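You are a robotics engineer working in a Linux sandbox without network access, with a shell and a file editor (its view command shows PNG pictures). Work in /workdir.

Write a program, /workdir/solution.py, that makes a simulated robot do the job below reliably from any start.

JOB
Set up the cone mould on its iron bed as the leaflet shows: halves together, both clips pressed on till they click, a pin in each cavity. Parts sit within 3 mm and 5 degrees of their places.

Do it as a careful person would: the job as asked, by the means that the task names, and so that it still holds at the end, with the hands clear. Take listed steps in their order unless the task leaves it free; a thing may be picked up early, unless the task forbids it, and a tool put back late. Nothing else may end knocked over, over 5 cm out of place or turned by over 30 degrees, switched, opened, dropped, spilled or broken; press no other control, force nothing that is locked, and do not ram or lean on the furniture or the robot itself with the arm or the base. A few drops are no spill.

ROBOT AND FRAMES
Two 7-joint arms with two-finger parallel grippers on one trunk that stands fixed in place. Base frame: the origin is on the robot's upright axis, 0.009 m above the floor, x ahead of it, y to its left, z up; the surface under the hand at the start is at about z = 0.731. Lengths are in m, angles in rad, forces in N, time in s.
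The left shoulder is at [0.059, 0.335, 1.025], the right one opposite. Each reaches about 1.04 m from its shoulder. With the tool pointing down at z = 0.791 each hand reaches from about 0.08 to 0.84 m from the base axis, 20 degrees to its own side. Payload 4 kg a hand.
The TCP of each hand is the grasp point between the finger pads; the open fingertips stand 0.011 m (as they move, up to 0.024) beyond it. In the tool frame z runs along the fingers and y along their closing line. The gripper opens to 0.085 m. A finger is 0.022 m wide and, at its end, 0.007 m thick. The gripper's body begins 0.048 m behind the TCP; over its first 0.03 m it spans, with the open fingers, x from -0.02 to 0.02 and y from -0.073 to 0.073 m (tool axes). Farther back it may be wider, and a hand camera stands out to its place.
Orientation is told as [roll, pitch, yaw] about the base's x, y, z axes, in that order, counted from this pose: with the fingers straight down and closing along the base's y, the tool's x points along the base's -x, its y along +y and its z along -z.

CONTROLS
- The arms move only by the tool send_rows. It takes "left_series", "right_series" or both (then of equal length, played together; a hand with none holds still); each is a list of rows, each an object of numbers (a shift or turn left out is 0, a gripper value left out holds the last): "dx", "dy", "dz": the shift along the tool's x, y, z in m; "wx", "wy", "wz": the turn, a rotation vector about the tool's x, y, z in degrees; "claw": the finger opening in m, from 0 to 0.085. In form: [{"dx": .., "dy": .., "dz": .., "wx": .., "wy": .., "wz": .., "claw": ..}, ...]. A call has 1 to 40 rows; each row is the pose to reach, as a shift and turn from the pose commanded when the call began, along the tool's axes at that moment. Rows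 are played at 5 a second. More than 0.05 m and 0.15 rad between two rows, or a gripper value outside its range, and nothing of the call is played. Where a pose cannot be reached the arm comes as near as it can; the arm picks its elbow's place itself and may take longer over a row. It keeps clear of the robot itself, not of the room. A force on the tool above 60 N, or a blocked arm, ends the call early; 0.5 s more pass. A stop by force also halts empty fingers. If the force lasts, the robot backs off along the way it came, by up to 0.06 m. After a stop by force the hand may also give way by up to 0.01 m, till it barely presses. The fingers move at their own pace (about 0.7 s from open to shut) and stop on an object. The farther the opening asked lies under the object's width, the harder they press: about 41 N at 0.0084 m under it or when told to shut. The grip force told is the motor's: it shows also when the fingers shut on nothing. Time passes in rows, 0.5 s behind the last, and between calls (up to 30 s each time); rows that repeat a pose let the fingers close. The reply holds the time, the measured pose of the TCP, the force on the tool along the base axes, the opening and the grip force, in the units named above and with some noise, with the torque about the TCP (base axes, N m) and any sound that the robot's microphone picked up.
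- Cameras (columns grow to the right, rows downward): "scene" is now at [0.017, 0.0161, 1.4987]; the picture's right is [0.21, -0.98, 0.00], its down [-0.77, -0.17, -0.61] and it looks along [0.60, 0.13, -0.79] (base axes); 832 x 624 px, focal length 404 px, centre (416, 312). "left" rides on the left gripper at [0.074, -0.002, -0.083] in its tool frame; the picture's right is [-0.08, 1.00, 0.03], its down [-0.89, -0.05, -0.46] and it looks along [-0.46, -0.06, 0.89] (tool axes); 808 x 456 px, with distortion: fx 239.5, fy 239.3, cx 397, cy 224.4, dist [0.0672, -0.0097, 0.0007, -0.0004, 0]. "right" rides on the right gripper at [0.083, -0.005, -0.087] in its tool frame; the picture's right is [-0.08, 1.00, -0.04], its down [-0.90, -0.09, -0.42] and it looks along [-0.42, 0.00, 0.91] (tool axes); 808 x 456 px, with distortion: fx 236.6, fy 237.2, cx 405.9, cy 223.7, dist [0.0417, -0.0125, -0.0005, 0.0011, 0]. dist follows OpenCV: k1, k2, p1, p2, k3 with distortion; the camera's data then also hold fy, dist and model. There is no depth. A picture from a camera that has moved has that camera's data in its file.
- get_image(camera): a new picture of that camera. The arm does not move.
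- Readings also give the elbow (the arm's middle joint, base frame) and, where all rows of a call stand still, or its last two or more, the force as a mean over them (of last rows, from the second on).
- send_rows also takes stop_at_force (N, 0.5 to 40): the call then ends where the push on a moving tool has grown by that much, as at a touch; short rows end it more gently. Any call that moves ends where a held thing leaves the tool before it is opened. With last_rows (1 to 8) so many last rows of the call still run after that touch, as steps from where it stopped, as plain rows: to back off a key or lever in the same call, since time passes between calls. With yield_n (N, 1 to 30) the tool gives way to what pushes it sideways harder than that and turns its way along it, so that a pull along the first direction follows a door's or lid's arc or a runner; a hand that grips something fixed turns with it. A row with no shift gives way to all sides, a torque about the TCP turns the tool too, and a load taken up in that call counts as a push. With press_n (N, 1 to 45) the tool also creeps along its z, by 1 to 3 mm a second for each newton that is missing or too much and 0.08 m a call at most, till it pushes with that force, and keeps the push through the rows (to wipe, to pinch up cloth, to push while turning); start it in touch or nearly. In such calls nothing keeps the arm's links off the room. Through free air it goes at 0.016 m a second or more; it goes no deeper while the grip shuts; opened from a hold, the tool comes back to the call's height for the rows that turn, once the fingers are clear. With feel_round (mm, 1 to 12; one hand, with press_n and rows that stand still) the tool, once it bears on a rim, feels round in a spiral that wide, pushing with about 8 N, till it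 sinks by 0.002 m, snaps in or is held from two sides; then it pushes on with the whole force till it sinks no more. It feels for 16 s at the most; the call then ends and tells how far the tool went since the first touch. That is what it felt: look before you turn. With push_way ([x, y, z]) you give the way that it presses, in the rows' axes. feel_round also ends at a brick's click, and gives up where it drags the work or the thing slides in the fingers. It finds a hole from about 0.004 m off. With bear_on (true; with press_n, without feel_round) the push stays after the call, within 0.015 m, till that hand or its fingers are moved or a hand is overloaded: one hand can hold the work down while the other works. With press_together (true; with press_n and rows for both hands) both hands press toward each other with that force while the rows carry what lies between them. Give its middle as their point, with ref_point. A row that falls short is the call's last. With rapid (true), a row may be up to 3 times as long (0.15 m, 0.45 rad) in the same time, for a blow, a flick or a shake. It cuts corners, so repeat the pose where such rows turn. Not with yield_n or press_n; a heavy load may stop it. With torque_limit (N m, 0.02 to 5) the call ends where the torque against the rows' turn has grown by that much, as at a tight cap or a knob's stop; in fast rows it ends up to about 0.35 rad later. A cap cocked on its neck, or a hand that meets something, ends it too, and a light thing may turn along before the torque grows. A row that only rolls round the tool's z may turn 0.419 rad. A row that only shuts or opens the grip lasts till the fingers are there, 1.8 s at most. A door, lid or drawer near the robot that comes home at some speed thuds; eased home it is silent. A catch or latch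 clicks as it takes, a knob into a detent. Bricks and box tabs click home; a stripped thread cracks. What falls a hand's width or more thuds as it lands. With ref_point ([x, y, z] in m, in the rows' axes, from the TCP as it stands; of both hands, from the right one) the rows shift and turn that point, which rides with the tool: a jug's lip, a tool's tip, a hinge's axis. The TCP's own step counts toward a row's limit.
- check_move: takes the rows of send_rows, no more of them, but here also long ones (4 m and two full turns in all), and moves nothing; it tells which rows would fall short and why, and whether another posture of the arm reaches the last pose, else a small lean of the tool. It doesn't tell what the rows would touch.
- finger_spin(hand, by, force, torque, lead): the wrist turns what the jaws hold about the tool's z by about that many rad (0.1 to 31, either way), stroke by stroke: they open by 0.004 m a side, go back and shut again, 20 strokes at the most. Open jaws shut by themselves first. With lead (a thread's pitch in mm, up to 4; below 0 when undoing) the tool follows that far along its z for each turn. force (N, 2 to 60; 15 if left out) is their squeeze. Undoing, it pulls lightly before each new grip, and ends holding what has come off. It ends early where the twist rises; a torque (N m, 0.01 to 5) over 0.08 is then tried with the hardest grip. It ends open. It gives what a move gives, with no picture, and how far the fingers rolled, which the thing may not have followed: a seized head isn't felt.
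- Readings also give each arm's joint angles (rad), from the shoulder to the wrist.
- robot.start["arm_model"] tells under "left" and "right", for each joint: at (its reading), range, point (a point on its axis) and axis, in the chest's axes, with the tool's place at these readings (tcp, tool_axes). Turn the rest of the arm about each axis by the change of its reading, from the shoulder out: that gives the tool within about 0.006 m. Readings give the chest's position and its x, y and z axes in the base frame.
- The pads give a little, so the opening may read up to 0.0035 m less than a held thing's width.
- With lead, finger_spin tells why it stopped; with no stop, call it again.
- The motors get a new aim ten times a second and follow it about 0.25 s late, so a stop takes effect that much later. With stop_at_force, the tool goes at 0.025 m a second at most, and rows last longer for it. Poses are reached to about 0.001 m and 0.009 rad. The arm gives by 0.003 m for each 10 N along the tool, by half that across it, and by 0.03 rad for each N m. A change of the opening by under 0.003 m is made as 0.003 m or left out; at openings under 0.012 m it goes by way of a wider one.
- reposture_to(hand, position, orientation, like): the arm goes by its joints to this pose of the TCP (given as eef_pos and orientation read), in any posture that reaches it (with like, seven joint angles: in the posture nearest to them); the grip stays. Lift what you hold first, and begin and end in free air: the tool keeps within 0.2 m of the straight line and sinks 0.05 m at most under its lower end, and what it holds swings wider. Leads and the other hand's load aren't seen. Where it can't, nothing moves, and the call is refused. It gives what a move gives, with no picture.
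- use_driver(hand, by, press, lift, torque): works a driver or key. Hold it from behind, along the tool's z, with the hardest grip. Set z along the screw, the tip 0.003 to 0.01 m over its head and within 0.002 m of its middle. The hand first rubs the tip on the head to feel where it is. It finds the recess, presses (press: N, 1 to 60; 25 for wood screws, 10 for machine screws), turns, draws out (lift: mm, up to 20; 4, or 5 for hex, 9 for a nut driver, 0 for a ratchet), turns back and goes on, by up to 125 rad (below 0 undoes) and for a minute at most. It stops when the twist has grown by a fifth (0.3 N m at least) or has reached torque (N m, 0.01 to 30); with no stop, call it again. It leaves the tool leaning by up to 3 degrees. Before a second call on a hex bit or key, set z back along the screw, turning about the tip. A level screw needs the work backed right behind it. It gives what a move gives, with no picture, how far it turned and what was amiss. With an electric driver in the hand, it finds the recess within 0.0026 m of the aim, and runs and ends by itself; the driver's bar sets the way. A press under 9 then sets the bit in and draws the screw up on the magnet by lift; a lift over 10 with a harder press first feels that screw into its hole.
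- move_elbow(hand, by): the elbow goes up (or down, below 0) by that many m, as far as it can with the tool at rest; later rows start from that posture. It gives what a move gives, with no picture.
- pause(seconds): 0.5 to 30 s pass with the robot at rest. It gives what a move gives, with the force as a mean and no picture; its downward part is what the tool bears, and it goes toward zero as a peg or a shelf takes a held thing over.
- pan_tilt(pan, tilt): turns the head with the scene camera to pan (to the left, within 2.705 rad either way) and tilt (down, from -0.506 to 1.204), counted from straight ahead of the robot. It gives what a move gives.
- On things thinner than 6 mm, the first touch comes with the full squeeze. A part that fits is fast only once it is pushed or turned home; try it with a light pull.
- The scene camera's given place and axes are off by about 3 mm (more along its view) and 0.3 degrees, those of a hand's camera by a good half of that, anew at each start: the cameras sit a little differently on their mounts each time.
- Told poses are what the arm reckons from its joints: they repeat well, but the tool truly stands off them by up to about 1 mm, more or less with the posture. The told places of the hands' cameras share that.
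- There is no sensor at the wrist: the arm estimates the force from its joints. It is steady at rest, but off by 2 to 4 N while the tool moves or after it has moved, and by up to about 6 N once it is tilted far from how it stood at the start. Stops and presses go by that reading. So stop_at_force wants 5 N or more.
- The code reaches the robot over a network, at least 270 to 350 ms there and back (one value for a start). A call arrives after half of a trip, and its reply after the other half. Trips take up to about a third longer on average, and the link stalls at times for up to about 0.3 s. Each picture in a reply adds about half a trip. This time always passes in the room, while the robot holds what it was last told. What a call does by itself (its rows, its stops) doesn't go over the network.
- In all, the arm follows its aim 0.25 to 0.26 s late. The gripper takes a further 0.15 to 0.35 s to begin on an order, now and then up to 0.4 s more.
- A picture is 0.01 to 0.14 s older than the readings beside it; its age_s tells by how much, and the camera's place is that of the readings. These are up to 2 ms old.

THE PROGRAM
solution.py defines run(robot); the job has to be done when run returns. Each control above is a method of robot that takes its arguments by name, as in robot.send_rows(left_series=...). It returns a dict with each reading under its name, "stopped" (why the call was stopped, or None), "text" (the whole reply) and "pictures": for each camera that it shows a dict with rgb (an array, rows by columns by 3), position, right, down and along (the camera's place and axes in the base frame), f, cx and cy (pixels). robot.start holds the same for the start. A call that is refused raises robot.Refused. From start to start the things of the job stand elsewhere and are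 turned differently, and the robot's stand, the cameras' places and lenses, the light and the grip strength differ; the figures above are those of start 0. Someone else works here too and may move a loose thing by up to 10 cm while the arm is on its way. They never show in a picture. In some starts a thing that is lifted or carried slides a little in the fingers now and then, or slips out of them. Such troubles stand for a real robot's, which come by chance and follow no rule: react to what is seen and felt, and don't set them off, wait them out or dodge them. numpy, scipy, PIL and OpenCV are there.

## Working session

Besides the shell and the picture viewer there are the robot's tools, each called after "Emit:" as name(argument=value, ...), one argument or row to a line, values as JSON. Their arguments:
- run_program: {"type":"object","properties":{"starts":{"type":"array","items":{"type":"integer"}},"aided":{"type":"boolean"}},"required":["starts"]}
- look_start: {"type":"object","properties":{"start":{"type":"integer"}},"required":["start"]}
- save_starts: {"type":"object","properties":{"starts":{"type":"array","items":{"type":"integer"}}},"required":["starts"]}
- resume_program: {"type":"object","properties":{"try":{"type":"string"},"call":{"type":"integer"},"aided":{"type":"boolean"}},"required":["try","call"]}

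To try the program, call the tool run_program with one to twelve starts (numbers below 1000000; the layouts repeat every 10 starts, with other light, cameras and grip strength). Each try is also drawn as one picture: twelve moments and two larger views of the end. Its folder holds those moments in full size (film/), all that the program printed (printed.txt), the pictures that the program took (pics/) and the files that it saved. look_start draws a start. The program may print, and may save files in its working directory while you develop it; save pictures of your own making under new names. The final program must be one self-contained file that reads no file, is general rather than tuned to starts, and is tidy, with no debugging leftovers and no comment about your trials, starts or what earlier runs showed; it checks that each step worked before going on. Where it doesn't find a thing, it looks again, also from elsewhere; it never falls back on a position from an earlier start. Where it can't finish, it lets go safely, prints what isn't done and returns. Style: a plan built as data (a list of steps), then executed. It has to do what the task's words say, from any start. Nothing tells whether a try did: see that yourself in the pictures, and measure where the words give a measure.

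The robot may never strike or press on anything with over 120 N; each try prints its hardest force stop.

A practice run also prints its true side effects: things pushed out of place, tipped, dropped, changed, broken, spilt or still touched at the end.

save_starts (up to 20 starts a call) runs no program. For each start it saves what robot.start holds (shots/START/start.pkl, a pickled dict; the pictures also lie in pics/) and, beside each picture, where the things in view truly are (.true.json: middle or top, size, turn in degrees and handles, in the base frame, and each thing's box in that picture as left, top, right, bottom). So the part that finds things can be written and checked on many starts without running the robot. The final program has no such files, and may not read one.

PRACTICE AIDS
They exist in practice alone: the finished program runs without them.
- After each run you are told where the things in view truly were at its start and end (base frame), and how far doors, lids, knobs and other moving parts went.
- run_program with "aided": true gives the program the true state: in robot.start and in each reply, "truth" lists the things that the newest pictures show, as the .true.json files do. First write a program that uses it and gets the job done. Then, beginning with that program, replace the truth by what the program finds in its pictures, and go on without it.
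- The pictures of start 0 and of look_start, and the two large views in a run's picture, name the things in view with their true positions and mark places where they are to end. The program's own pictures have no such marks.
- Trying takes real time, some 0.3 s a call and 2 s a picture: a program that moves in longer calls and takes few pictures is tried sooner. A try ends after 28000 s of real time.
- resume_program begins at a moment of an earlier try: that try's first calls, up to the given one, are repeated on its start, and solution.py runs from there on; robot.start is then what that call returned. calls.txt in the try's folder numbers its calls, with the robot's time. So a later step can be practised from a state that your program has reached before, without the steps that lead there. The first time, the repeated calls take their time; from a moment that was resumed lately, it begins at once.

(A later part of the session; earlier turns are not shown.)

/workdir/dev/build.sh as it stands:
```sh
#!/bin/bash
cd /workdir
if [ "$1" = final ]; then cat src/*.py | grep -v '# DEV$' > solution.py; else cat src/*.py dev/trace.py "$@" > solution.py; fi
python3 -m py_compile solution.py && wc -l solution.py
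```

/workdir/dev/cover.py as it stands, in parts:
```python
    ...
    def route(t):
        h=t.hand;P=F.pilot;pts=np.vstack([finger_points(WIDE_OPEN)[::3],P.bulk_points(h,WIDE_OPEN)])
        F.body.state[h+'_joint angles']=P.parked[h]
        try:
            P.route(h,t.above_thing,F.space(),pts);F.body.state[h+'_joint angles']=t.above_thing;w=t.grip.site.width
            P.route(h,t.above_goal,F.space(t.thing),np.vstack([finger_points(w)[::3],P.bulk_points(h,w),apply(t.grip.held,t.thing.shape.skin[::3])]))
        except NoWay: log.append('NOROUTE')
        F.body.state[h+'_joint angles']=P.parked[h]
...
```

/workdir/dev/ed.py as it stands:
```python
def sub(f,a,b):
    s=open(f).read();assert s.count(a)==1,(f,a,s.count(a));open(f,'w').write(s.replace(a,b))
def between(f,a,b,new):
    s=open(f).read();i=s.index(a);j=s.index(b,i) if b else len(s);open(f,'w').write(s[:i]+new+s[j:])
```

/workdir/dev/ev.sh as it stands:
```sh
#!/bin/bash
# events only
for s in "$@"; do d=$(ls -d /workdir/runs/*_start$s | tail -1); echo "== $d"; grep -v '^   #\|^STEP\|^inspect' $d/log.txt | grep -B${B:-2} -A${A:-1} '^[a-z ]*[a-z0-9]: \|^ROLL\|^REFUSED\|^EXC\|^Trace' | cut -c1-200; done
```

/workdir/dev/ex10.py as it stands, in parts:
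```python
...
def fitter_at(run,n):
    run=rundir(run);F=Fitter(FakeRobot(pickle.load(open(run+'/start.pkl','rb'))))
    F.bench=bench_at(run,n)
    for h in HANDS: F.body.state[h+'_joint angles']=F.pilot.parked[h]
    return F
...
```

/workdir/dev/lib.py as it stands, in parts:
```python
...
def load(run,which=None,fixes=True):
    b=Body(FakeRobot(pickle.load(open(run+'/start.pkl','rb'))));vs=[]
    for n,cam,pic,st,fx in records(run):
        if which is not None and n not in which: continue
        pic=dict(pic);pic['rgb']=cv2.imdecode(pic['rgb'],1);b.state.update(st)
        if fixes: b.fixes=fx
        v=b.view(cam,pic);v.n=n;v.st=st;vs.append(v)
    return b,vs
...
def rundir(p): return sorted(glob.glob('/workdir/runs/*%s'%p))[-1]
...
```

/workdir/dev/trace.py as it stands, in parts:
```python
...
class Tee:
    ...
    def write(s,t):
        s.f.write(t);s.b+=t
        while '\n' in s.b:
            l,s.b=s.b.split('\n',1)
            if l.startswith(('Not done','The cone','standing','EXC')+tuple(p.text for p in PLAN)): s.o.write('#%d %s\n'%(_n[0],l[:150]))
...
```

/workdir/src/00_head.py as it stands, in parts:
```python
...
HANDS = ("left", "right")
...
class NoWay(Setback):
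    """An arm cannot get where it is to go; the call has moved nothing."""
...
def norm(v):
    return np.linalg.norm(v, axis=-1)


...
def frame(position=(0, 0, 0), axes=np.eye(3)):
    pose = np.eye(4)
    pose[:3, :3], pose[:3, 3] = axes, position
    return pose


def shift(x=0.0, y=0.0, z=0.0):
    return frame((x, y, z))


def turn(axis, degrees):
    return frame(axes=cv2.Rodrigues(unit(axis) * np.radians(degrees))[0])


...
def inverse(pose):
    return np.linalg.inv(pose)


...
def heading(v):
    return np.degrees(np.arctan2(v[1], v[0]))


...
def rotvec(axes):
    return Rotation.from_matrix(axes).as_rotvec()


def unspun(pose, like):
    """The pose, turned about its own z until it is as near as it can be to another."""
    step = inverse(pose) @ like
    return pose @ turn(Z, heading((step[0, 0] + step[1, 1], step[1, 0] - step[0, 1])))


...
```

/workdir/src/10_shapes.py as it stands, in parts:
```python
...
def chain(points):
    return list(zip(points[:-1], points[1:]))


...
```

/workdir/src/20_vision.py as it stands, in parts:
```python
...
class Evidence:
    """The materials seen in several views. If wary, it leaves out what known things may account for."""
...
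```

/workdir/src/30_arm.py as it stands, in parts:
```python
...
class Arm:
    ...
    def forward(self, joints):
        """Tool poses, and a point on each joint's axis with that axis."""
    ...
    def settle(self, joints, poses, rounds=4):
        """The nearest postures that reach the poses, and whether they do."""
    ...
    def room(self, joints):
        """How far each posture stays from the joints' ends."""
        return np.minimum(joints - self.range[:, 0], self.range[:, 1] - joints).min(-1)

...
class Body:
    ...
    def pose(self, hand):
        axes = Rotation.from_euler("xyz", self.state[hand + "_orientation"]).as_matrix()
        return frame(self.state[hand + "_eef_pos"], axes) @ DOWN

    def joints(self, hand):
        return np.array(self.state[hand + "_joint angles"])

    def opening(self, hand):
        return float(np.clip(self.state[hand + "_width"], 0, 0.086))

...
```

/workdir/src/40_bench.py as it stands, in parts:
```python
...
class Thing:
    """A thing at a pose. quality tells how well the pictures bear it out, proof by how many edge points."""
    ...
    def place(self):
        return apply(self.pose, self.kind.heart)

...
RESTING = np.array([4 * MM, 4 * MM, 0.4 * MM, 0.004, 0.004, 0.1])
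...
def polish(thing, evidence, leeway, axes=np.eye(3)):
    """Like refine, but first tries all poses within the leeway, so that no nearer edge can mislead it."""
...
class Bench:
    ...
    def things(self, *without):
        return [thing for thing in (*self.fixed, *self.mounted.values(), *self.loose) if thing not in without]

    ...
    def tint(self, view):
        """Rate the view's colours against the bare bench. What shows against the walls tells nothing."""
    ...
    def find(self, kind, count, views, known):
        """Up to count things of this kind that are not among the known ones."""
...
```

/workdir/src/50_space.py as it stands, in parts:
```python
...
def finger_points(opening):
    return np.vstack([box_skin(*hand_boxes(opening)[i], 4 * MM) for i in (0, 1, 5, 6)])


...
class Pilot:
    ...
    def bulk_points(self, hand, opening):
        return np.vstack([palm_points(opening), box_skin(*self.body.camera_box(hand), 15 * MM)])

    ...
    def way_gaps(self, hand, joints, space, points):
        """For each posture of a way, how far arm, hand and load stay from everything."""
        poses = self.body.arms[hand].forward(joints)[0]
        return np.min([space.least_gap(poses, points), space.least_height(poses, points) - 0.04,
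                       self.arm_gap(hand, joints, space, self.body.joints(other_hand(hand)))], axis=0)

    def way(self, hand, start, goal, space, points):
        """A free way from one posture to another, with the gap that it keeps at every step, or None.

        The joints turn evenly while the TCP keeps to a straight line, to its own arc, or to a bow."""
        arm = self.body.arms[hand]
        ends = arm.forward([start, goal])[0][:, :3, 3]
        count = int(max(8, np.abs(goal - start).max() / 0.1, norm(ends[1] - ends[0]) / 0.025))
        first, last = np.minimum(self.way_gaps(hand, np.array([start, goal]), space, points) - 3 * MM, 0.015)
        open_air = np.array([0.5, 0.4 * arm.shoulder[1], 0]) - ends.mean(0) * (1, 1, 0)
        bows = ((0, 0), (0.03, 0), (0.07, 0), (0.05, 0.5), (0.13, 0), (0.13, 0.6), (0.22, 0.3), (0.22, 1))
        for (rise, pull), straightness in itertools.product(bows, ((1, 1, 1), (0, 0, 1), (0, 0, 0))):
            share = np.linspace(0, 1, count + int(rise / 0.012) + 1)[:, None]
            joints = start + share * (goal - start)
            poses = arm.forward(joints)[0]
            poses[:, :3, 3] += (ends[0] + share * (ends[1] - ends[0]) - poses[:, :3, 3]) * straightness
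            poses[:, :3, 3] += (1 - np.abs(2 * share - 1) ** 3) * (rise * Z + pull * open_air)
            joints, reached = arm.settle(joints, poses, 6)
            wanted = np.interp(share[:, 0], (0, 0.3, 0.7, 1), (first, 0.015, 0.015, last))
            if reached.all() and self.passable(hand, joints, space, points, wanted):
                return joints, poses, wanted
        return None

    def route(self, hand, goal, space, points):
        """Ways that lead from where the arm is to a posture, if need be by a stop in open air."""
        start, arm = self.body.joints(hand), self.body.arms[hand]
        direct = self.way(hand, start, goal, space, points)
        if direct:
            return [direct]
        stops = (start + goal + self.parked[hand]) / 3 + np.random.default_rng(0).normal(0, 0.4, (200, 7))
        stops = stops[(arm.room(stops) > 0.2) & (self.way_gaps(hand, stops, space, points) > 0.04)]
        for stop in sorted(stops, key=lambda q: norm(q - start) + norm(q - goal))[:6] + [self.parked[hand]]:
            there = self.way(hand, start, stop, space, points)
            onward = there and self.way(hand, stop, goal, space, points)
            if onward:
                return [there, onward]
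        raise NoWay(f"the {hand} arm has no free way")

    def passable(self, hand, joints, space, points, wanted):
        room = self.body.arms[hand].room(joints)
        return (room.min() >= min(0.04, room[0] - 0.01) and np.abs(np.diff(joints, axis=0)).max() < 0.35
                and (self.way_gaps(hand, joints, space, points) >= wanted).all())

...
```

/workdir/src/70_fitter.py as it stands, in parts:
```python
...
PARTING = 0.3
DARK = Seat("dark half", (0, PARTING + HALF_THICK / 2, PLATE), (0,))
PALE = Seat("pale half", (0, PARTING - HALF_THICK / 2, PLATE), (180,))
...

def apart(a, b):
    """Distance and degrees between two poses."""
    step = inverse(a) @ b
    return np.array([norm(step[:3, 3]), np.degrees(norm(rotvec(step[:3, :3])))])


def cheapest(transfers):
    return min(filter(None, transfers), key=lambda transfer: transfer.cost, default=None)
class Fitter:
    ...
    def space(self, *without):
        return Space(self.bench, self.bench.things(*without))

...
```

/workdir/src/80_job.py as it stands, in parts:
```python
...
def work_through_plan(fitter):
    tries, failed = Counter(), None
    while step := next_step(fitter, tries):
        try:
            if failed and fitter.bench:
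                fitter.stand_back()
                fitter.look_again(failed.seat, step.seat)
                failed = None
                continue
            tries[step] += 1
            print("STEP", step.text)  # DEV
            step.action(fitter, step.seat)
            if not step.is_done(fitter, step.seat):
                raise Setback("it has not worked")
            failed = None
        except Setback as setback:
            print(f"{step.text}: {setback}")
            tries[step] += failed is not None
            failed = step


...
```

```bash
cd /workdir && cat > dev/ex20.py <<'E'
from ex10 import *
run='025_start1055';F=fitter_at(run,98);B=F.bench
b,vs=load(rundir(run),[98]);F.body.state.update(vs[0].st)
B.tint(vs[0])
print([ (t.kind.name,t.place) for t in B.loose])
k=B.kinds['dark half']
found=B.find(k,1,vs,B.things());print([(t.place,t.quality) for t in found])
t=found[0];B.loose.append(t)
S=F.space();P=F.pilot;h='left';body=F.body
pts=np.vstack([finger_points(body.opening(h))[::3], P.bulk_points(h, body.opening(h))])
q=body.joints(h);print(q,body.arms[h].room(q),P.way_gaps(h,q[None],S,pts),body.pose(h))
print(P.parked[h])
for hh in HANDS: print(body.joints(hh))
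try: print(len(P.route(h,P.parked[h],S,pts)))
except Exception as e: print(e)
T=body.pose(h)
for d in (Z*0.03,Z*0.06,Z*.1,-T[:3,2]*.04,-T[:3,2]*.08):
    q2,ok=body.arms[h].settle(q[None],(frame(d)@T)[None],6)
    print(d,ok,P.way_gaps(h,q2,S,pts),P.way(h,q2[0],P.parked[h],S,pts) is not None,P.way(h,q,q2[0],S,pts) is not None)
E
python3 dev/ex20.py
```

```text
[('pale half', array([ 0.5154, -0.1514,  0.7536])), ('clip', array([ 0.6847, -0.2191,  0.7385])), ('clip', array([ 0.6071, -0.3392,  0.7384])), ('pin', array([0.8206, 0.1924, 0.7435])), ('pin', array([ 0.416 , -0.0733,  0.7435])), ('pin', array([0.5143, 0.0698, 0.7436])), ('pin', array([ 0.7267, -0.0525,  0.7435]))]
[(array([0.5682, 0.2276, 0.7533]), np.float64(0.4803675957198142))]
[ 1.11   1.082  0.042  1.747 -2.068 -1.555  0.293] 0.48704000000000014 [0.0488] [[ 0.0742  0.8132  0.5772  0.4574]
 [ 0.1048 -0.582   0.8064  0.1651]
 [ 0.9917  0.0006 -0.1284  0.8827]
 [ 0.      0.      0.      1.    ]]
[ 0.2738 -0.2217  0.2351  1.9503 -0.0311  1.2524  0.4909]
[ 1.11   1.082  0.042  1.747 -2.068 -1.555  0.293]
[-0.058 -0.162  0.354  1.902 -0.086  1.283  0.955]
1
[0.   0.   0.03] [ True] [0.0482] True True
[0.   0.   0.06] [ True] [0.0485] True True
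[0.  0.  0.1] [ True] [0.0469] True True
[-0.0231 -0.0323  0.0051] [ True] [0.0328] True True
[-0.0462 -0.0645  0.0103] [ True] [0.0176] True True
```

```bash
cd /workdir && python3 - <<'E'
import re
s=open('dev/ex20.py').read()
s=s.replace("""found=B.find(k,1,vs,B.things());print([(t.place,t.quality) for t in found])
t=found[0];B.loose.append(t)""","""c=[]
for tw in k.twins:
  for yaw in range(0,360,30):
    T=turn(Z,heading(B.bed.pose[:3,0])+yaw)@k.rests[2]@tw;th=Thing(k,T);T=frame(np.r_[np.array([0.466,0.177])-th.place[:2],B.z])@T
    c.append(polish(Thing(k,T),Evidence(vs,B.things(),wary=False),RESTING))
t=max(c,key=lambda t:t.quality);print(t.place,t.quality,t.pose);B.loose.append(t);pickle.dump(t.pose,open('/tmp/p1055.pkl','wb'))""")
open('dev/ex20.py','w').write(s)
E
python3 dev/ex20.py; grep -n "^def \|^class \|^    def " src/20_vision.py src/40_bench.py
```

```text
[('pale half', array([ 0.5154, -0.1514,  0.7536])), ('clip', array([ 0.6847, -0.2191,  0.7385])), ('clip', array([ 0.6071, -0.3392,  0.7384])), ('pin', array([0.8206, 0.1924, 0.7435])), ('pin', array([ 0.416 , -0.0733,  0.7435])), ('pin', array([0.5143, 0.0698, 0.7436])), ('pin', array([ 0.7267, -0.0525,  0.7435]))]
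[0.4666 0.1768 0.8156] 0.7610641609022101 [[-0.0015 -0.5818  0.8133  0.4478]
 [ 0.0007 -0.8133 -0.5818  0.1902]
 [ 1.     -0.0003  0.0017  0.8156]
 [ 0.      0.      0.      1.    ]]
[ 1.11   1.082  0.042  1.747 -2.068 -1.555  0.293] 0.48704000000000014 [0.0175] [[ 0.0742  0.8132  0.5772  0.4574]
 [ 0.1048 -0.582   0.8064  0.1651]
 [ 0.9917  0.0006 -0.1284  0.8827]
 [ 0.      0.      0.      1.    ]]
[ 0.2738 -0.2217  0.2351  1.9503 -0.0311  1.2524  0.4909]
[ 1.11   1.082  0.042  1.747 -2.068 -1.555  0.293]
[-0.058 -0.162  0.354  1.902 -0.086  1.283  0.955]
the left arm has no free way
[0.   0.   0.03] [ True] [0.0175] False True
[0.   0.   0.06] [ True] [0.0475] True True
[0.  0.  0.1] [ True] [0.0469] True True
[-0.0231 -0.0323  0.0051] [ True] [0.0328] True True
[-0.0462 -0.0645  0.0103] [ True] [0.0176] True True
src/20_vision.py:5:def sample(image, pixels, outside=0.0):
src/20_vision.py:12:def ramp(value, low, high):
src/20_vision.py:16:def told_pose(picture):
src/20_vision.py:21:class View:
src/20_vision.py:24:    def __init__(self, camera, picture, fix=np.eye(4)):
src/20_vision.py:40:    def eye(self):
src/20_vision.py:43:    def pixels(self, local, clamp=False):
src/20_vision.py:58:    def project(self, points, clamp=False):
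src/20_vision.py:61:    def shows(self, pixels):
src/20_vision.py:66:    def blank(self, mask, corners, margin):
src/20_vision.py:75:    def learn_tints(self, bench_points):
src/20_vision.py:96:    def slopes(self):
src/20_vision.py:103:    def nearest_edges(self, pixels, normals, reach):
src/20_vision.py:118:class Match:
src/20_vision.py:127:def match_edges(shape, view, in_camera, reach, screens=()):
src/20_vision.py:146:class Fit:
src/20_vision.py:153:def fit_edges(sights, leeway, reaches=(5, 4, 3, 2.5, 2)):
src/20_vision.py:185:class Evidence:
src/20_vision.py:188:    def __init__(self, views, known=(), wary=True):
src/20_vision.py:191:    def tint_map(self, view, tint):
src/20_vision.py:204:    def at(self, tint, points):
src/20_vision.py:209:    def merit(self, probes, poses):
src/20_vision.py:213:def search(merit, spans, tries=1200, kept=16, rounds=7):
src/20_vision.py:229:def camera_fix(views, mount):
src/20_vision.py:239:    def merit(shifts):
src/40_bench.py:6:class Kind:
src/40_bench.py:19:    def __post_init__(self):
src/40_bench.py:26:def make_kinds(size):
src/40_bench.py:52:class Thing:
src/40_bench.py:61:    def shape(self):
src/40_bench.py:65:    def place(self):
src/40_bench.py:68:    def depth(self, points):
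src/40_bench.py:77:def refine(thing, evidence, leeway, axes=np.eye(3), reaches=(5, 3.5, 2.5, 2)):
src/40_bench.py:94:def polish(thing, evidence, leeway, axes=np.eye(3)):
src/40_bench.py:104:    def merit(values):
src/40_bench.py:119:def hunt(guess, evidence, spans, leeway, axes=np.eye(3), tries=1200, expected=False):
src/40_bench.py:142:def grid(xs, ys, z):
src/40_bench.py:147:def bench_height(views):
src/40_bench.py:154:    def agreement(z):
src/40_bench.py:162:def edge_directions(image, shown):
src/40_bench.py:170:def fit_bed(views, pose, size, screens=(), reaches=(6, 4, 3, 2.5, 2)):
src/40_bench.py:172:    def moved(v):
src/40_bench.py:181:def find_bed(views, z):
src/40_bench.py:206:def agree_on_bed(views, pose, size, pivots):
src/40_bench.py:210:    def moved(v):
src/40_bench.py:213:    def swivel(v, camera):
src/40_bench.py:216:    def in_camera(v, i):
src/40_bench.py:225:def find_leaflet(views, bed):
src/40_bench.py:229:    def border(margin):
src/40_bench.py:247:class Bench:
src/40_bench.py:250:    def __init__(self, pose, size):
src/40_bench.py:258:    def z(self):
src/40_bench.py:261:    def things(self, *without):
src/40_bench.py:264:    def along(self, x=0.0, y=0.0, z=0.0):
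src/40_bench.py:268:    def top(self, cell, height=0.0, inset=0.0):
src/40_bench.py:273:    def tint(self, view):
src/40_bench.py:286:    def find_bounds(self, view):
src/40_bench.py:301:    def leads(self, kind, evidence):
src/40_bench.py:312:    def find(self, kind, count, views, known):
src/40_bench.py:337:    def hunt_at(self, kind, lead, rest, tilt, evidence):
src/40_bench.py:346:    def can_be(self, thing, others):
src/40_bench.py:357:    def lightness(self, half, views):
src/40_bench.py:364:    def find_clutter(self, views):
```

```bash
cd /workdir && cat src/00_head.py | sed -n 1,50p; cat dev/ed.py
```

```text
"""Set up the cone mould on its iron bed: dark half, pale half, two clips, four pins.

The parts are found by matching their shapes to pictures, grips and arm postures are chosen against
a height map of the bench, and the job is a list of steps, each with a check that it has worked.
Lengths are in metres, poses are 4 x 4 matrices in the base frame, turns are in degrees.
"""
import copy
import itertools
from collections import Counter
from collections.abc import Callable
from dataclasses import dataclass, field, replace
from functools import cached_property, partial

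import cv2
import numpy as np
from scipy import ndimage
from scipy.spatial import ConvexHull, cKDTree
from scipy.spatial.transform import Rotation

MM = 0.001
HANDS = ("left", "right")
X, Y, Z = np.eye(3)
WIDE_OPEN = 0.085


class Setback(Exception):
    """A step did not go as planned; it may be tried again after a new look."""


class NoWay(Setback):
    """An arm cannot get where it is to go; the call has moved nothing."""


# ---------------------------------------------------------------------------------------------
# Poses
# ---------------------------------------------------------------------------------------------

def norm(v):
    return np.linalg.norm(v, axis=-1)


def unit(v):
    return np.asarray(v) / np.maximum(norm(v), 1e-12)[..., None]


def frame(position=(0, 0, 0), axes=np.eye(3)):
    pose = np.eye(4)
    pose[:3, :3], pose[:3, 3] = axes, position
    return pose

def sub(f,a,b):
    s=open(f).read();assert s.count(a)==1,(f,a,s.count(a));open(f,'w').write(s.replace(a,b))
def between(f,a,b,new):
    s=open(f).read();i=s.index(a);j=s.index(b,i) if b else len(s);open(f,'w').write(s[:i]+new+s[j:])
```

```bash
cd /workdir && cat > /tmp/e.py <<'E'
import sys;sys.path.insert(0,'dev')
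from ed import *
f='src/50_space.py'
sub('src/00_head.py','from functools import cached_property, partial','from functools import cache, cached_property, partial')
sub(f,"""        open_air = np.array([0.5,""","""        midway = 0.015 if count > 8 else min(first, last)
        open_air = np.array([0.5,""")
sub(f,"(first, 0.015, 0.015, last))","(first, midway, midway, last))")
between(f,"    def route(self","    def passable(self",'''    def exits(self, hand, joints):
        """The postures that lie a little above or behind this one."""
        arm = self.body.arms[hand]
        pose = arm.forward([joints])[0][0]
        poses = np.array([shift(z=0.07) @ pose, pose @ shift(z=-0.06), shift(z=0.14) @ pose])
        moved, reached = arm.settle(np.array([joints] * len(poses)), poses, 6)
        return moved[reached]

    def route(self, hand, goal, space, points):
        """Ways that lead from where the arm is to a posture: if need be by a short straight move at
        either end, and by a stop in open air."""
        start, arm = self.body.joints(hand), self.body.arms[hand]
        stops = (start + goal + self.parked[hand]) / 3 + np.random.default_rng(0).normal(0, 0.4, (200, 7))
        stops = stops[(arm.room(stops) > 0.2) & (self.way_gaps(hand, stops, space, points) > 0.04)]
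        stops = sorted(stops, key=lambda q: norm(q - start) + norm(q - goal))[:6] + [self.parked[hand]]
        leg = cache(lambda a, b: self.way(hand, np.array(a), np.array(b), space, points))
        for stop, last, first in itertools.product(*([None, *q] for q in (stops, self.exits(hand, goal), self.exits(hand, start)))):
            legs = list(chain([tuple(q) for q in (start, first, stop, last, goal) if q is not None]))
            if all(leg(a, b) for a, b in legs):
                return [leg(a, b) for a, b in legs]
        raise NoWay(f"the {hand} arm has no free way")

''')
E
python3 /tmp/e.py; grep -n "def chain" -A3 src/00_head.py; sed -i 's/^try: print(len(P.route(h,P.parked\[h\],S,pts)))/t0=time.time()\ntry: print(len(P.route(h,P.parked[h],S,pts)),time.time()-t0)/' dev/ex20.py; python3 dev/ex20.py | tail -7
```

```text
[-0.058 -0.162  0.354  1.902 -0.086  1.283  0.955]
2 0.11667847633361816
[0.   0.   0.03] [ True] [0.0175] False True
[0.   0.   0.06] [ True] [0.0475] True True
[0.  0.  0.1] [ True] [0.0469] True True
[-0.0231 -0.0323  0.0051] [ True] [0.0328] True True
[-0.0462 -0.0645  0.0103] [ True] [0.0176] True True
```

```bash
cd /workdir && grep -n "chain\b" src/*.py | head; sed -n 50,115p src/00_head.py
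```

```text
src/10_shapes.py:31:def chain(points):
src/10_shapes.py:153:        edges += chain(level(rail_side, PLATE)) + chain(level(rail_side, RAIL)) + chain(level(ear_side, 3.8))
src/30_arm.py:80:        for (a, b), count, ends in zip(chain(knots), (9, 8, 7), ((0.06, 0.07), (0.07, 0.055), (0.055, 0.044))):
src/30_arm.py:133:        for a, b in chain([self.aims[hand], *goals]):
src/30_arm.py:193:            for a, b in chain(links):
src/50_space.py:180:            legs = list(chain([tuple(q) for q in (start, first, stop, last, goal) if q is not None]))


def shift(x=0.0, y=0.0, z=0.0):
    return frame((x, y, z))


def turn(axis, degrees):
    return frame(axes=cv2.Rodrigues(unit(axis) * np.radians(degrees))[0])


def nudge(six):
    """The pose made of a shift and a rotation vector."""
    return frame(six[:3], cv2.Rodrigues(np.array(six[3:6], float))[0])


def nudges(sixes):
    poses = np.tile(np.eye(4), (len(sixes), 1, 1))
    poses[:, :3, 3], poses[:, :3, :3] = sixes[:, :3], Rotation.from_rotvec(sixes[:, 3:6]).as_matrix()
    return poses


def enlarge(factor):
    return frame(axes=factor * np.eye(3))


def inverse(pose):
    return np.linalg.inv(pose)


def about(point, motion):
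    """The motion, carried out about a point instead of the origin."""
    return frame(point) @ motion @ frame(-np.asarray(point))


def apply(pose, points):
    return np.asarray(points) @ pose[:3, :3].T + pose[:3, 3]


def apply_each(poses, points):
    return np.asarray(points) @ poses[:, :3, :3].transpose(0, 2, 1) + poses[:, None, :3, 3]


def heading(v):
    return np.degrees(np.arctan2(v[1], v[0]))


def angle(a, b):
    return np.degrees(np.arccos(np.clip(unit(a) @ unit(b), -1, 1)))


def rotvec(axes):
    return Rotation.from_matrix(axes).as_rotvec()


def unspun(pose, like):
    """The pose, turned about its own z until it is as near as it can be to another."""
    step = inverse(pose) @ like
    return pose @ turn(Z, heading((step[0, 0] + step[1, 1], step[1, 0] - step[0, 1])))


def blend(a, b, share):
    """The pose that lies this share of the way from a to b."""
    step = inverse(a) @ b
    return a @ nudge(share * np.r_[step[:3, 3], rotvec(step[:3, :3])])
```

```bash
cd /workdir && cat > /tmp/e.py <<'E'
import sys;sys.path.insert(0,'dev')
from ed import *
f='src/50_space.py'
sub(f,"        ends = arm.forward([start, goal])[0][:, :3, 3]\n","        end_poses = arm.forward([start, goal])[0]\n        ends = end_poses[:, :3, 3]\n")
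sub(f,"midway = 0.015 if count > 8 else min(first, last)","midway = min(first, last) if (apart(*end_poses) < (0.15, 1)).all() else 0.015")
sub(f,"legs = list(chain([tuple(q) for q in (start, first, stop, last, goal) if q is not None]))","legs = chain([tuple(q) for q in (start, first, stop, last, goal) if q is not None])")
d='''def apart(a, b):
    """Distance and degrees between two poses."""
    step = inverse(a) @ b
    return np.array([norm(step[:3, 3]), np.degrees(norm(rotvec(step[:3, :3])))])


'''
sub('src/70_fitter.py',d,'')
sub('src/00_head.py','def unspun(',d+'def unspun(')
sub('src/80_job.py','''        except Setback as setback:
            print(f"{step.text}''','''        except MISHAPS as setback:
            print(f"{step.text}''')
sub('src/80_job.py','''    except Setback as setback:
        print(f"standing''','''    except MISHAPS as setback:
        print(f"standing''')
sub('src/00_head.py','''has moved nothing."""

''','''has moved nothing."""


MISHAPS = (Setback, ValueError, cv2.error)  # the last two come from a fit that has nothing to go by

''')
E
python3 /tmp/e.py; sed -n 31,33p src/10_shapes.py; python3 dev/ex20.py | tail -6; dev/build.sh dev/main.py
```

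```text
def chain(points):
    return list(zip(points[:-1], points[1:]))

2 0.12423586845397949
[0.   0.   0.03] [ True] [0.0175] False True
[0.   0.   0.06] [ True] [0.0475] True True
[0.  0.  0.1] [ True] [0.0469] True True
[-0.0231 -0.0323  0.0051] [ True] [0.0328] True True
[-0.0462 -0.0645  0.0103] [ True] [0.0176] True True
2310 solution.py
```

Emit:
run_program(
  starts=[1055,64,69,1053,1017,1064,1014,1059,1004],
)

```text
start 1055: the program ran to its end; ended at 951 s after 354 calls; force stops 0; side effects: none; picture: runs/026_start1055/film.png
truly, at the start (base frame, m): dark mould half middle [0.633, 0.272, 0.754], turned -31.0 degrees; pale mould half middle [0.515, -0.151, 0.754], turned 89.0 degrees; piercing pin middle [0.67, -0.1, 0.746], turned -15.0 degrees; piercing pin middle [0.733, -0.048, 0.746], turned -51.0 degrees; piercing pin middle [0.827, 0.187, 0.746], turned -128.0 degrees; piercing pin middle [0.423, -0.069, 0.746], turned -53.0 degrees; red spring clip middle [0.688, -0.221, 0.739], turned 145.0 degrees; red spring clip middle [0.606, -0.335, 0.739], turned -82.0 degrees; ring burr middle [0.469, -0.508, 0.743], turned -100.0 degrees; burr spindle middle [0.639, -0.541, 0.807], turned -96.0 degrees
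truly, at the end (base frame, m): dark mould half middle [0.625, -0.103, 0.764], turned -96.0 degrees; pale mould half middle [0.609, -0.101, 0.764], turned -96.0 degrees; piercing pin middle [0.615, -0.149, 0.779], turned 59.0 degrees; piercing pin middle [0.624, -0.056, 0.779], turned 68.0 degrees; piercing pin middle [0.621, -0.087, 0.779], turned -59.0 degrees; piercing pin middle [0.618, -0.118, 0.779], turned 53.0 degrees; red spring clip middle [0.627, -0.028, 0.773], turned 84.0 degrees; red spring clip middle [0.612, -0.176, 0.773], turned -96.0 degrees; ring burr middle [0.469, -0.508, 0.743], turned -100.0 degrees; burr spindle middle [0.639, -0.541, 0.807], turned -96.0 degrees; powder drawer middle [0.498, -0.654, 0.747], turned -83.0 degrees
#42 stand the dark half on the bed: the left arm was stopped on its way: stopped in row 4 (left hand): the held thing left the tool; the commanded pose is
#111 put the left clip on: the jaws missed the clip
#232 put a pin in cavity 2: the hand was stopped: stopped in row 6 (left hand): the held thing left the tool; the commanded pose is now the measured one
#273 put a pin in cavity 2: the hand was stopped: stopped in row 5 (right hand): the held thing left the tool; the commanded pose is now the measured one
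#354 The cone mould is set up.

start 64: the program ran to its end; ended at 846 s after 332 calls; force stops 0; side effects: none; picture: runs/026_start64/film.png
truly, at the start (base frame, m): dark mould half middle [0.709, 0.095, 0.773], turned -22.0 degrees; pale mould half middle [0.763, -0.212, 0.773], turned 90.0 degrees; piercing pin middle [0.759, 0.249, 0.792], turned -40.0 degrees; piercing pin middle [0.843, 0.147, 0.765], turned -117.0 degrees; piercing pin middle [0.666, 0.311, 0.765], turned -93.0 degrees; piercing pin middle [0.829, -0.093, 0.765], turned 8.0 degrees; red spring clip middle [0.545, -0.205, 0.757], turned -136.0 degrees; red spring clip middle [0.639, -0.412, 0.757], turned 86.0 degrees; ring burr middle [0.575, -0.508, 0.761], turned -75.0 degrees; burr spindle middle [0.747, -0.479, 0.827], turned -90.0 degrees
truly, at the end (base frame, m): dark mould half middle [0.69, -0.044, 0.783], turned -90.0 degrees; pale mould half middle [0.674, -0.043, 0.783], turned -90.0 degrees; piercing pin middle [0.683, -0.092, 0.799], turned -70.0 degrees; piercing pin middle [0.684, -0.027, 0.799], turned 82.0 degrees; piercing pin middle [0.685, -0.06, 0.799], turned 64.0 degrees; piercing pin middle [0.739, -0.043, 0.765], turned -98.0 degrees; red spring clip middle [0.684, -0.121, 0.793], turned -90.0 degrees; red spring clip middle [0.685, 0.033, 0.793], turned -90.0 degrees; ring burr middle [0.575, -0.508, 0.761], turned -75.0 degrees
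#207 put a pin in cavity 1: the hand was stopped: stopped in row 6 (right hand): the held thing left the tool; the commanded pose is now the measured one
#230 put a pin in cavity 1: the hand was stopped: stopped in row 6 (right hand): the held thing left the tool; the commanded pose is now the measured one
#247 put a pin in cavity 1: neither hand can get there
#265 put a pin in cavity 1: neither hand can get there
#281 put a pin in cavity 1: neither hand can get there
#297 put a pin in cavity 1: neither hand can get there
#313 put a pin in cavity 1: neither hand can get there
#331 put a pin in cavity 1: neither hand can get there
#332 Not done: put a pin in cavity 1; settle the mould against the fence; check the mould; set the pin in cavity 1 straight

start 69: the program ran to its end; ended at 1008 s after 374 calls; force stops 0; side effects: none; picture: runs/026_start69/film.png
truly, at the start (base frame, m): dark mould half middle [0.501, -0.106, 0.761], turned 162.0 degrees; pale mould half middle [0.692, -0.178, 0.761], turned 50.0 degrees; piercing pin middle [0.542, 0.079, 0.754], turned -52.0 degrees; piercing pin middle [0.694, 0.177, 0.754], turned -69.0 degrees; piercing pin middle [0.676, 0.1, 0.754], turned 49.0 degrees; piercing pin middle [0.785, 0.076, 0.754], turned 60.0 degrees; red spring clip middle [0.526, -0.029, 0.747], turned -170.0 degrees; red spring clip middle [0.71, -0.292, 0.747], turned -116.0 degrees; burr spindle middle [0.674, -0.486, 0.816], turned -97.0 degrees; ring burr middle [0.528, -0.523, 0.751], turned -55.0 degrees
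truly, at the end (base frame, m): dark mould half middle [0.667, -0.047, 0.77], turned -97.0 degrees; pale mould half middle [0.652, -0.046, 0.77], turned -97.0 degrees; piercing pin middle [0.656, -0.09, 0.784], turned 103.0 degrees; piercing pin middle [0.66, -0.061, 0.784], turned 68.0 degrees; piercing pin middle [0.663, -0.032, 0.784], turned -163.0 degrees; piercing pin middle [0.666, -0.004, 0.784], turned 171.0 degrees; red spring clip middle [0.67, 0.022, 0.779], turned 83.0 degrees; red spring clip middle [0.653, -0.115, 0.779], turned -98.0 degrees; ring burr middle [0.528, -0.523, 0.751], turned -55.0 degrees; powder drawer middle [0.553, -0.605, 0.756], turned -74.0 degrees; burr spindle middle [0.674, -0.486, 0.816], turned -97.0 degrees
#181 put a pin in cavity 2: the hand was stopped: stopped in row 6 (left hand): the held thing left the tool; the commanded pose is now the measured one
#204 put a pin in cavity 2: the hand was stopped: stopped in row 5 (right hand): the held thing left the tool; the commanded pose is now the measured one
#229 put a pin in cavity 2: the left arm was stopped on its way: stopped in row 11 (left hand): the held thing left the tool; the commanded pose is now the
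#271 put a pin in cavity 1: the hand was stopped: stopped in row 5 (right hand): the held thing left the tool; the commanded pose is now the measured one
#306 put a pin in cavity 1: the hand was stopped: stopped in row 6 (right hand): the held thing left the tool; the commanded pose is now the measured one
#374 The cone mould is set up.

start 1053: the program ran to its end; ended at 638 s after 252 calls; force stops 0; side effects: none; picture: runs/026_start1053/film.png
truly, at the start (base frame, m): dark mould half middle [0.651, 0.041, 0.753], turned 121.0 degrees; pale mould half middle [0.925, 0.491, 0.753], turned -27.0 degrees; piercing pin middle [0.519, 0.263, 0.745], turned -92.0 degrees; piercing pin middle [0.593, 0.196, 0.745], turned 179.0 degrees; piercing pin middle [0.649, 0.34, 0.745], turned 154.0 degrees; piercing pin middle [0.572, 0.482, 0.745], turned 136.0 degrees; red spring clip middle [0.722, -0.102, 0.739], turned -157.0 degrees; red spring clip middle [0.605, -0.237, 0.739], turned -144.0 degrees; ring burr middle [0.72, -0.29, 0.742], turned -77.0 degrees; burr spindle middle [0.803, -0.271, 0.809], turned -86.0 degrees; powder drawer middle [0.67, -0.408, 0.747], turned -73.0 degrees
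truly, at the end (base frame, m): dark mould half middle [0.715, 0.16, 0.762], turned -86.0 degrees; pale mould half middle [0.701, 0.159, 0.762], turned -86.0 degrees; piercing pin middle [0.708, 0.174, 0.776], turned 94.0 degrees; piercing pin middle [0.712, 0.116, 0.776], turned 94.0 degrees; piercing pin middle [0.707, 0.202, 0.776], turned 80.0 degrees; piercing pin middle [0.711, 0.145, 0.776], turned 79.0 degrees; red spring clip middle [0.706, 0.228, 0.771], turned 93.0 degrees; red spring clip middle [0.714, 0.091, 0.771], turned -87.0 degrees
#252 The cone mould is set up.

start 1017: the program ran to its end; ended at 807 s after 310 calls; force stops 0; side effects: none; picture: runs/026_start1017/film.png
truly, at the start (base frame, m): dark mould half middle [0.551, 0.27, 0.762], turned -6.0 degrees; pale mould half middle [0.43, -0.068, 0.762], turned -140.0 degrees; piercing pin middle [0.498, 0.396, 0.755], turned -114.0 degrees; piercing pin middle [0.525, 0.14, 0.755], turned -78.0 degrees; piercing pin middle [0.693, 0.338, 0.755], turned -59.0 degrees; piercing pin middle [0.614, 0.43, 0.755], turned -175.0 degrees; red spring clip middle [0.689, -0.166, 0.748], turned -122.0 degrees; red spring clip middle [0.76, -0.246, 0.748], turned -56.0 degrees; ring burr middle [0.627, -0.351, 0.752], turned -65.0 degrees; mould leaflet middle [0.85, 0.104, 0.866], turned -78.0 degrees; burr spindle middle [0.797, -0.321, 0.816], turned -85.0 degrees
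truly, at the end (base frame, m): dark mould half middle [0.696, 0.106, 0.772], turned -85.0 degrees; pale mould half middle [0.681, 0.105, 0.772], turned -85.0 degrees; piercing pin middle [0.692, 0.091, 0.785], turned 81.0 degrees; piercing pin middle [0.695, 0.062, 0.785], turned 96.0 degrees; piercing pin middle [0.689, 0.12, 0.785], turned 23.0 degrees; piercing pin middle [0.687, 0.149, 0.785], turned 86.0 degrees; red spring clip middle [0.684, 0.174, 0.781], turned 95.0 degrees; red spring clip middle [0.697, 0.036, 0.781], turned -84.0 degrees; ring burr middle [0.627, -0.351, 0.752], turned -65.0 degrees
#181 put a pin in cavity 3: the hand was stopped: stopped in row 6 (left hand): the held thing left the tool; the commanded pose is now the measured one
#222 put a pin in cavity 2: the hand was stopped: stopped in row 6 (left hand): the held thing left the tool; the commanded pose is now the measured one
#259 put a pin in cavity 1: no loose pin is to be seen
#310 The cone mould is set up.

start 1064: the program ran to its end; ended at 615 s after 226 calls; force stops 0; side effects: none; picture: runs/026_start1064/film.png
truly, at the start (base frame, m): dark mould half middle [0.709, 0.095, 0.773], turned -22.0 degrees; pale mould half middle [0.763, -0.212, 0.773], turned 90.0 degrees; piercing pin middle [0.759, 0.249, 0.792], turned -40.0 degrees; piercing pin middle [0.843, 0.147, 0.765], turned -117.0 degrees; piercing pin middle [0.666, 0.311, 0.765], turned -93.0 degrees; piercing pin middle [0.829, -0.093, 0.765], turned 8.0 degrees; red spring clip middle [0.545, -0.205, 0.757], turned -136.0 degrees; red spring clip middle [0.639, -0.412, 0.757], turned 86.0 degrees
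truly, at the end (base frame, m): dark mould half middle [0.69, -0.044, 0.783], turned -90.0 degrees; pale mould half middle [0.674, -0.043, 0.783], turned -90.0 degrees; piercing pin middle [0.684, -0.091, 0.799], turned -73.0 degrees; piercing pin middle [0.684, -0.059, 0.799], turned 75.0 degrees; piercing pin middle [0.683, -0.027, 0.799], turned 89.0 degrees; piercing pin middle [0.685, 0.005, 0.799], turned 55.0 degrees; red spring clip middle [0.684, -0.121, 0.793], turned -90.0 degrees; red spring clip middle [0.685, 0.034, 0.793], turned -90.0 degrees; ring burr middle [0.575, -0.508, 0.761], turned -75.0 degrees
#226 The cone mould is set up.

start 1014: the program ran to its end; ended at 612 s after 227 calls; force stops 0; side effects: none; picture: runs/026_start1014/film.png
truly, at the start (base frame, m): dark mould half middle [0.709, 0.095, 0.773], turned -22.0 degrees; pale mould half middle [0.763, -0.212, 0.773], turned 90.0 degrees; piercing pin middle [0.759, 0.249, 0.792], turned -40.0 degrees; piercing pin middle [0.843, 0.147, 0.765], turned -117.0 degrees; piercing pin middle [0.666, 0.311, 0.765], turned -93.0 degrees; piercing pin middle [0.829, -0.093, 0.765], turned 8.0 degrees; red spring clip middle [0.545, -0.205, 0.757], turned -136.0 degrees; red spring clip middle [0.639, -0.412, 0.757], turned 86.0 degrees; ring burr middle [0.575, -0.508, 0.761], turned -75.0 degrees; burr spindle middle [0.747, -0.479, 0.827], turned -90.0 degrees
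truly, at the end (base frame, m): dark mould half middle [0.69, -0.044, 0.783], turned -90.0 degrees; pale mould half middle [0.674, -0.044, 0.783], turned -90.0 degrees; piercing pin middle [0.684, -0.093, 0.799], turned -44.0 degrees; piercing pin middle [0.684, -0.028, 0.799], turned 75.0 degrees; piercing pin middle [0.684, -0.06, 0.799], turned 73.0 degrees; piercing pin middle [0.684, 0.004, 0.799], turned 63.0 degrees; red spring clip middle [0.684, -0.121, 0.793], turned -90.0 degrees; red spring clip middle [0.684, 0.033, 0.793], turned -90.0 degrees; ring burr middle [0.575, -0.508, 0.761], turned -75.0 degrees
#227 The cone mould is set up.

start 1059: the program ran to its end; ended at 719 s after 269 calls; force stops 0; side effects: none; picture: runs/026_start1059/film.png
truly, at the start (base frame, m): dark mould half middle [0.501, -0.106, 0.761], turned 162.0 degrees; pale mould half middle [0.692, -0.178, 0.761], turned 50.0 degrees; piercing pin middle [0.542, 0.079, 0.754], turned -52.0 degrees; piercing pin middle [0.694, 0.177, 0.754], turned -69.0 degrees; piercing pin middle [0.676, 0.1, 0.754], turned 49.0 degrees; piercing pin middle [0.785, 0.076, 0.754], turned 60.0 degrees; red spring clip middle [0.526, -0.029, 0.747], turned -170.0 degrees; red spring clip middle [0.71, -0.292, 0.747], turned -116.0 degrees; burr spindle middle [0.674, -0.486, 0.816], turned -97.0 degrees; ring burr middle [0.528, -0.523, 0.751], turned -55.0 degrees
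truly, at the end (base frame, m): dark mould half middle [0.667, -0.047, 0.77], turned -97.0 degrees; pale mould half middle [0.652, -0.045, 0.77], turned -97.0 degrees; piercing pin middle [0.656, -0.089, 0.784], turned 68.0 degrees; piercing pin middle [0.66, -0.06, 0.784], turned 68.0 degrees; piercing pin middle [0.667, -0.003, 0.784], turned 49.0 degrees; piercing pin middle [0.663, -0.031, 0.784], turned 69.0 degrees; red spring clip middle [0.67, 0.022, 0.779], turned 83.0 degrees; red spring clip middle [0.653, -0.114, 0.779], turned -96.0 degrees; ring burr middle [0.528, -0.523, 0.751], turned -55.0 degrees; powder drawer middle [0.553, -0.605, 0.756], turned -74.0 degrees; burr spindle middle [0.674, -0.486, 0.816], turned -97.0 degrees
#269 The cone mould is set up.

start 1004: the program ran to its end; ended at 689 s after 257 calls; force stops 0; side effects: none; picture: runs/026_start1004/film.png
truly, at the start (base frame, m): dark mould half middle [0.709, 0.095, 0.773], turned -22.0 degrees; pale mould half middle [0.763, -0.212, 0.773], turned 90.0 degrees; piercing pin middle [0.759, 0.249, 0.792], turned -40.0 degrees; piercing pin middle [0.843, 0.147, 0.765], turned -117.0 degrees; piercing pin middle [0.666, 0.311, 0.765], turned -93.0 degrees; piercing pin middle [0.829, -0.093, 0.765], turned 8.0 degrees; red spring clip middle [0.545, -0.205, 0.757], turned -136.0 degrees; red spring clip middle [0.639, -0.412, 0.757], turned 86.0 degrees
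truly, at the end (base frame, m): dark mould half middle [0.69, -0.043, 0.783], turned -90.0 degrees; pale mould half middle [0.674, -0.043, 0.783], turned -90.0 degrees; piercing pin middle [0.684, -0.091, 0.799], turned -85.0 degrees; piercing pin middle [0.684, -0.059, 0.799], turned 76.0 degrees; piercing pin middle [0.684, -0.026, 0.799], turned 75.0 degrees; piercing pin middle [0.684, 0.006, 0.799], turned 59.0 degrees; red spring clip middle [0.684, -0.12, 0.793], turned -91.0 degrees; red spring clip middle [0.685, 0.034, 0.793], turned -90.0 degrees; ring burr middle [0.575, -0.508, 0.761], turned -75.0 degrees
#155 put a pin in cavity 3: the hand was stopped: stopped in row 5 (left hand): the held thing left the tool; the commanded pose is now the measured one
#257 The cone mould is set up.
```

```bash
cd /workdir && dev/ev.sh 64 | tail -32; sed -n 1,30p dev/top.py; python3 dev/top.py 026_start64,0.739,-0.043,0.765,231,247
```

```text
== /workdir/runs/026_start64
CARRY pin [ 0.83  -0.101  0.762]>[0.511 0.076 0.762] 2.6 r c[  0 -20] o24 tilt -19>-1 az 3>180 g1.8
seen pin q0.66 [0.7 0.4]
put a pin in cavity 1: the hand was stopped: stopped in row 6 (right hand): the held thing left the tool; the commanded pose is now the measured one
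stock 1s pin q0.66 [ 0.852 -0.05   0.762]
CARRY pin [ 0.852 -0.05   0.762]>[0.511 0.076 0.762] 5.3 r c[  0 -20] o15 tilt 24>14 az 34>-0 g2.9
seen pin q0.66 [0.6 0.4]
put a pin in cavity 1: the hand was stopped: stopped in row 6 (right hand): the held thing left the tool; the commanded pose is now the measured one
stock 1s pin q0.71 [ 0.743 -0.049  0.762]
ROLL [ 0.743 -0.049  0.762] -1
put a pin in cavity 1: neither hand can get there
stock 2s pin q0.69 [ 0.743 -0.049  0.763]
ROLL [ 0.743 -0.049  0.763] -1
put a pin in cavity 1: neither hand can get there
stock 2s pin q0.69 [ 0.743 -0.049  0.763]
ROLL [ 0.743 -0.049  0.763] -1
put a pin in cavity 1: neither hand can get there
stock 1s pin q0.70 [ 0.743 -0.049  0.762]
ROLL [ 0.743 -0.049  0.762] -1
put a pin in cavity 1: neither hand can get there
stock 1s pin q0.68 [ 0.743 -0.049  0.762]
ROLL [ 0.743 -0.049  0.762] -1
put a pin in cavity 1: neither hand can get there
stock 1s pin q0.70 [ 0.743 -0.049  0.762]
ROLL [ 0.743 -0.049  0.762] -1
put a pin in cavity 1: neither hand can get there
Not done: put a pin in cavity 1; settle the mould against the fence; check the mould; set the pin in cavity 1 straight
from lib import *
def crop(view,place,r,out=330):
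    p=view.project(np.array([place]))[0];k=r*view.focal[0]/norm(view.eye-place)
    M=np.array([[2*k/out,0,p[0]-k],[0,2*k/out,p[1]-k]])
    im=cv2.warpAffine(view.image,M,(out,out),flags=cv2.INTER_CUBIC|cv2.WARP_INVERSE_MAP)
    return (255*(np.clip(im[...,::-1],0,255)/255.)**0.8).astype(np.uint8)
def near(run,place,lo,hi,r=0.12,k=4):
    b,vs=load(rundir(run),range(lo,hi));place=np.array(place)
    vs=[v for v in vs if v.shows(v.project(place[None]))[0]]
    vs.sort(key=lambda v:norm(v.eye-place)/v.focal[0])
    return [crop(v,place,r) for v in vs[:k]]
if __name__=='__main__':
    a=sys.argv[1:];ims=[]
    for s in a:
        run,x,y,z,lo,hi=s.split(',');row=near(run,[float(x),float(y),float(z)],int(lo),int(hi))
        ims.append(np.hstack(row+[0*row[0]]*(4-len(row))))
    cv2.imwrite('pics/a.png',np.vstack(ims))
```

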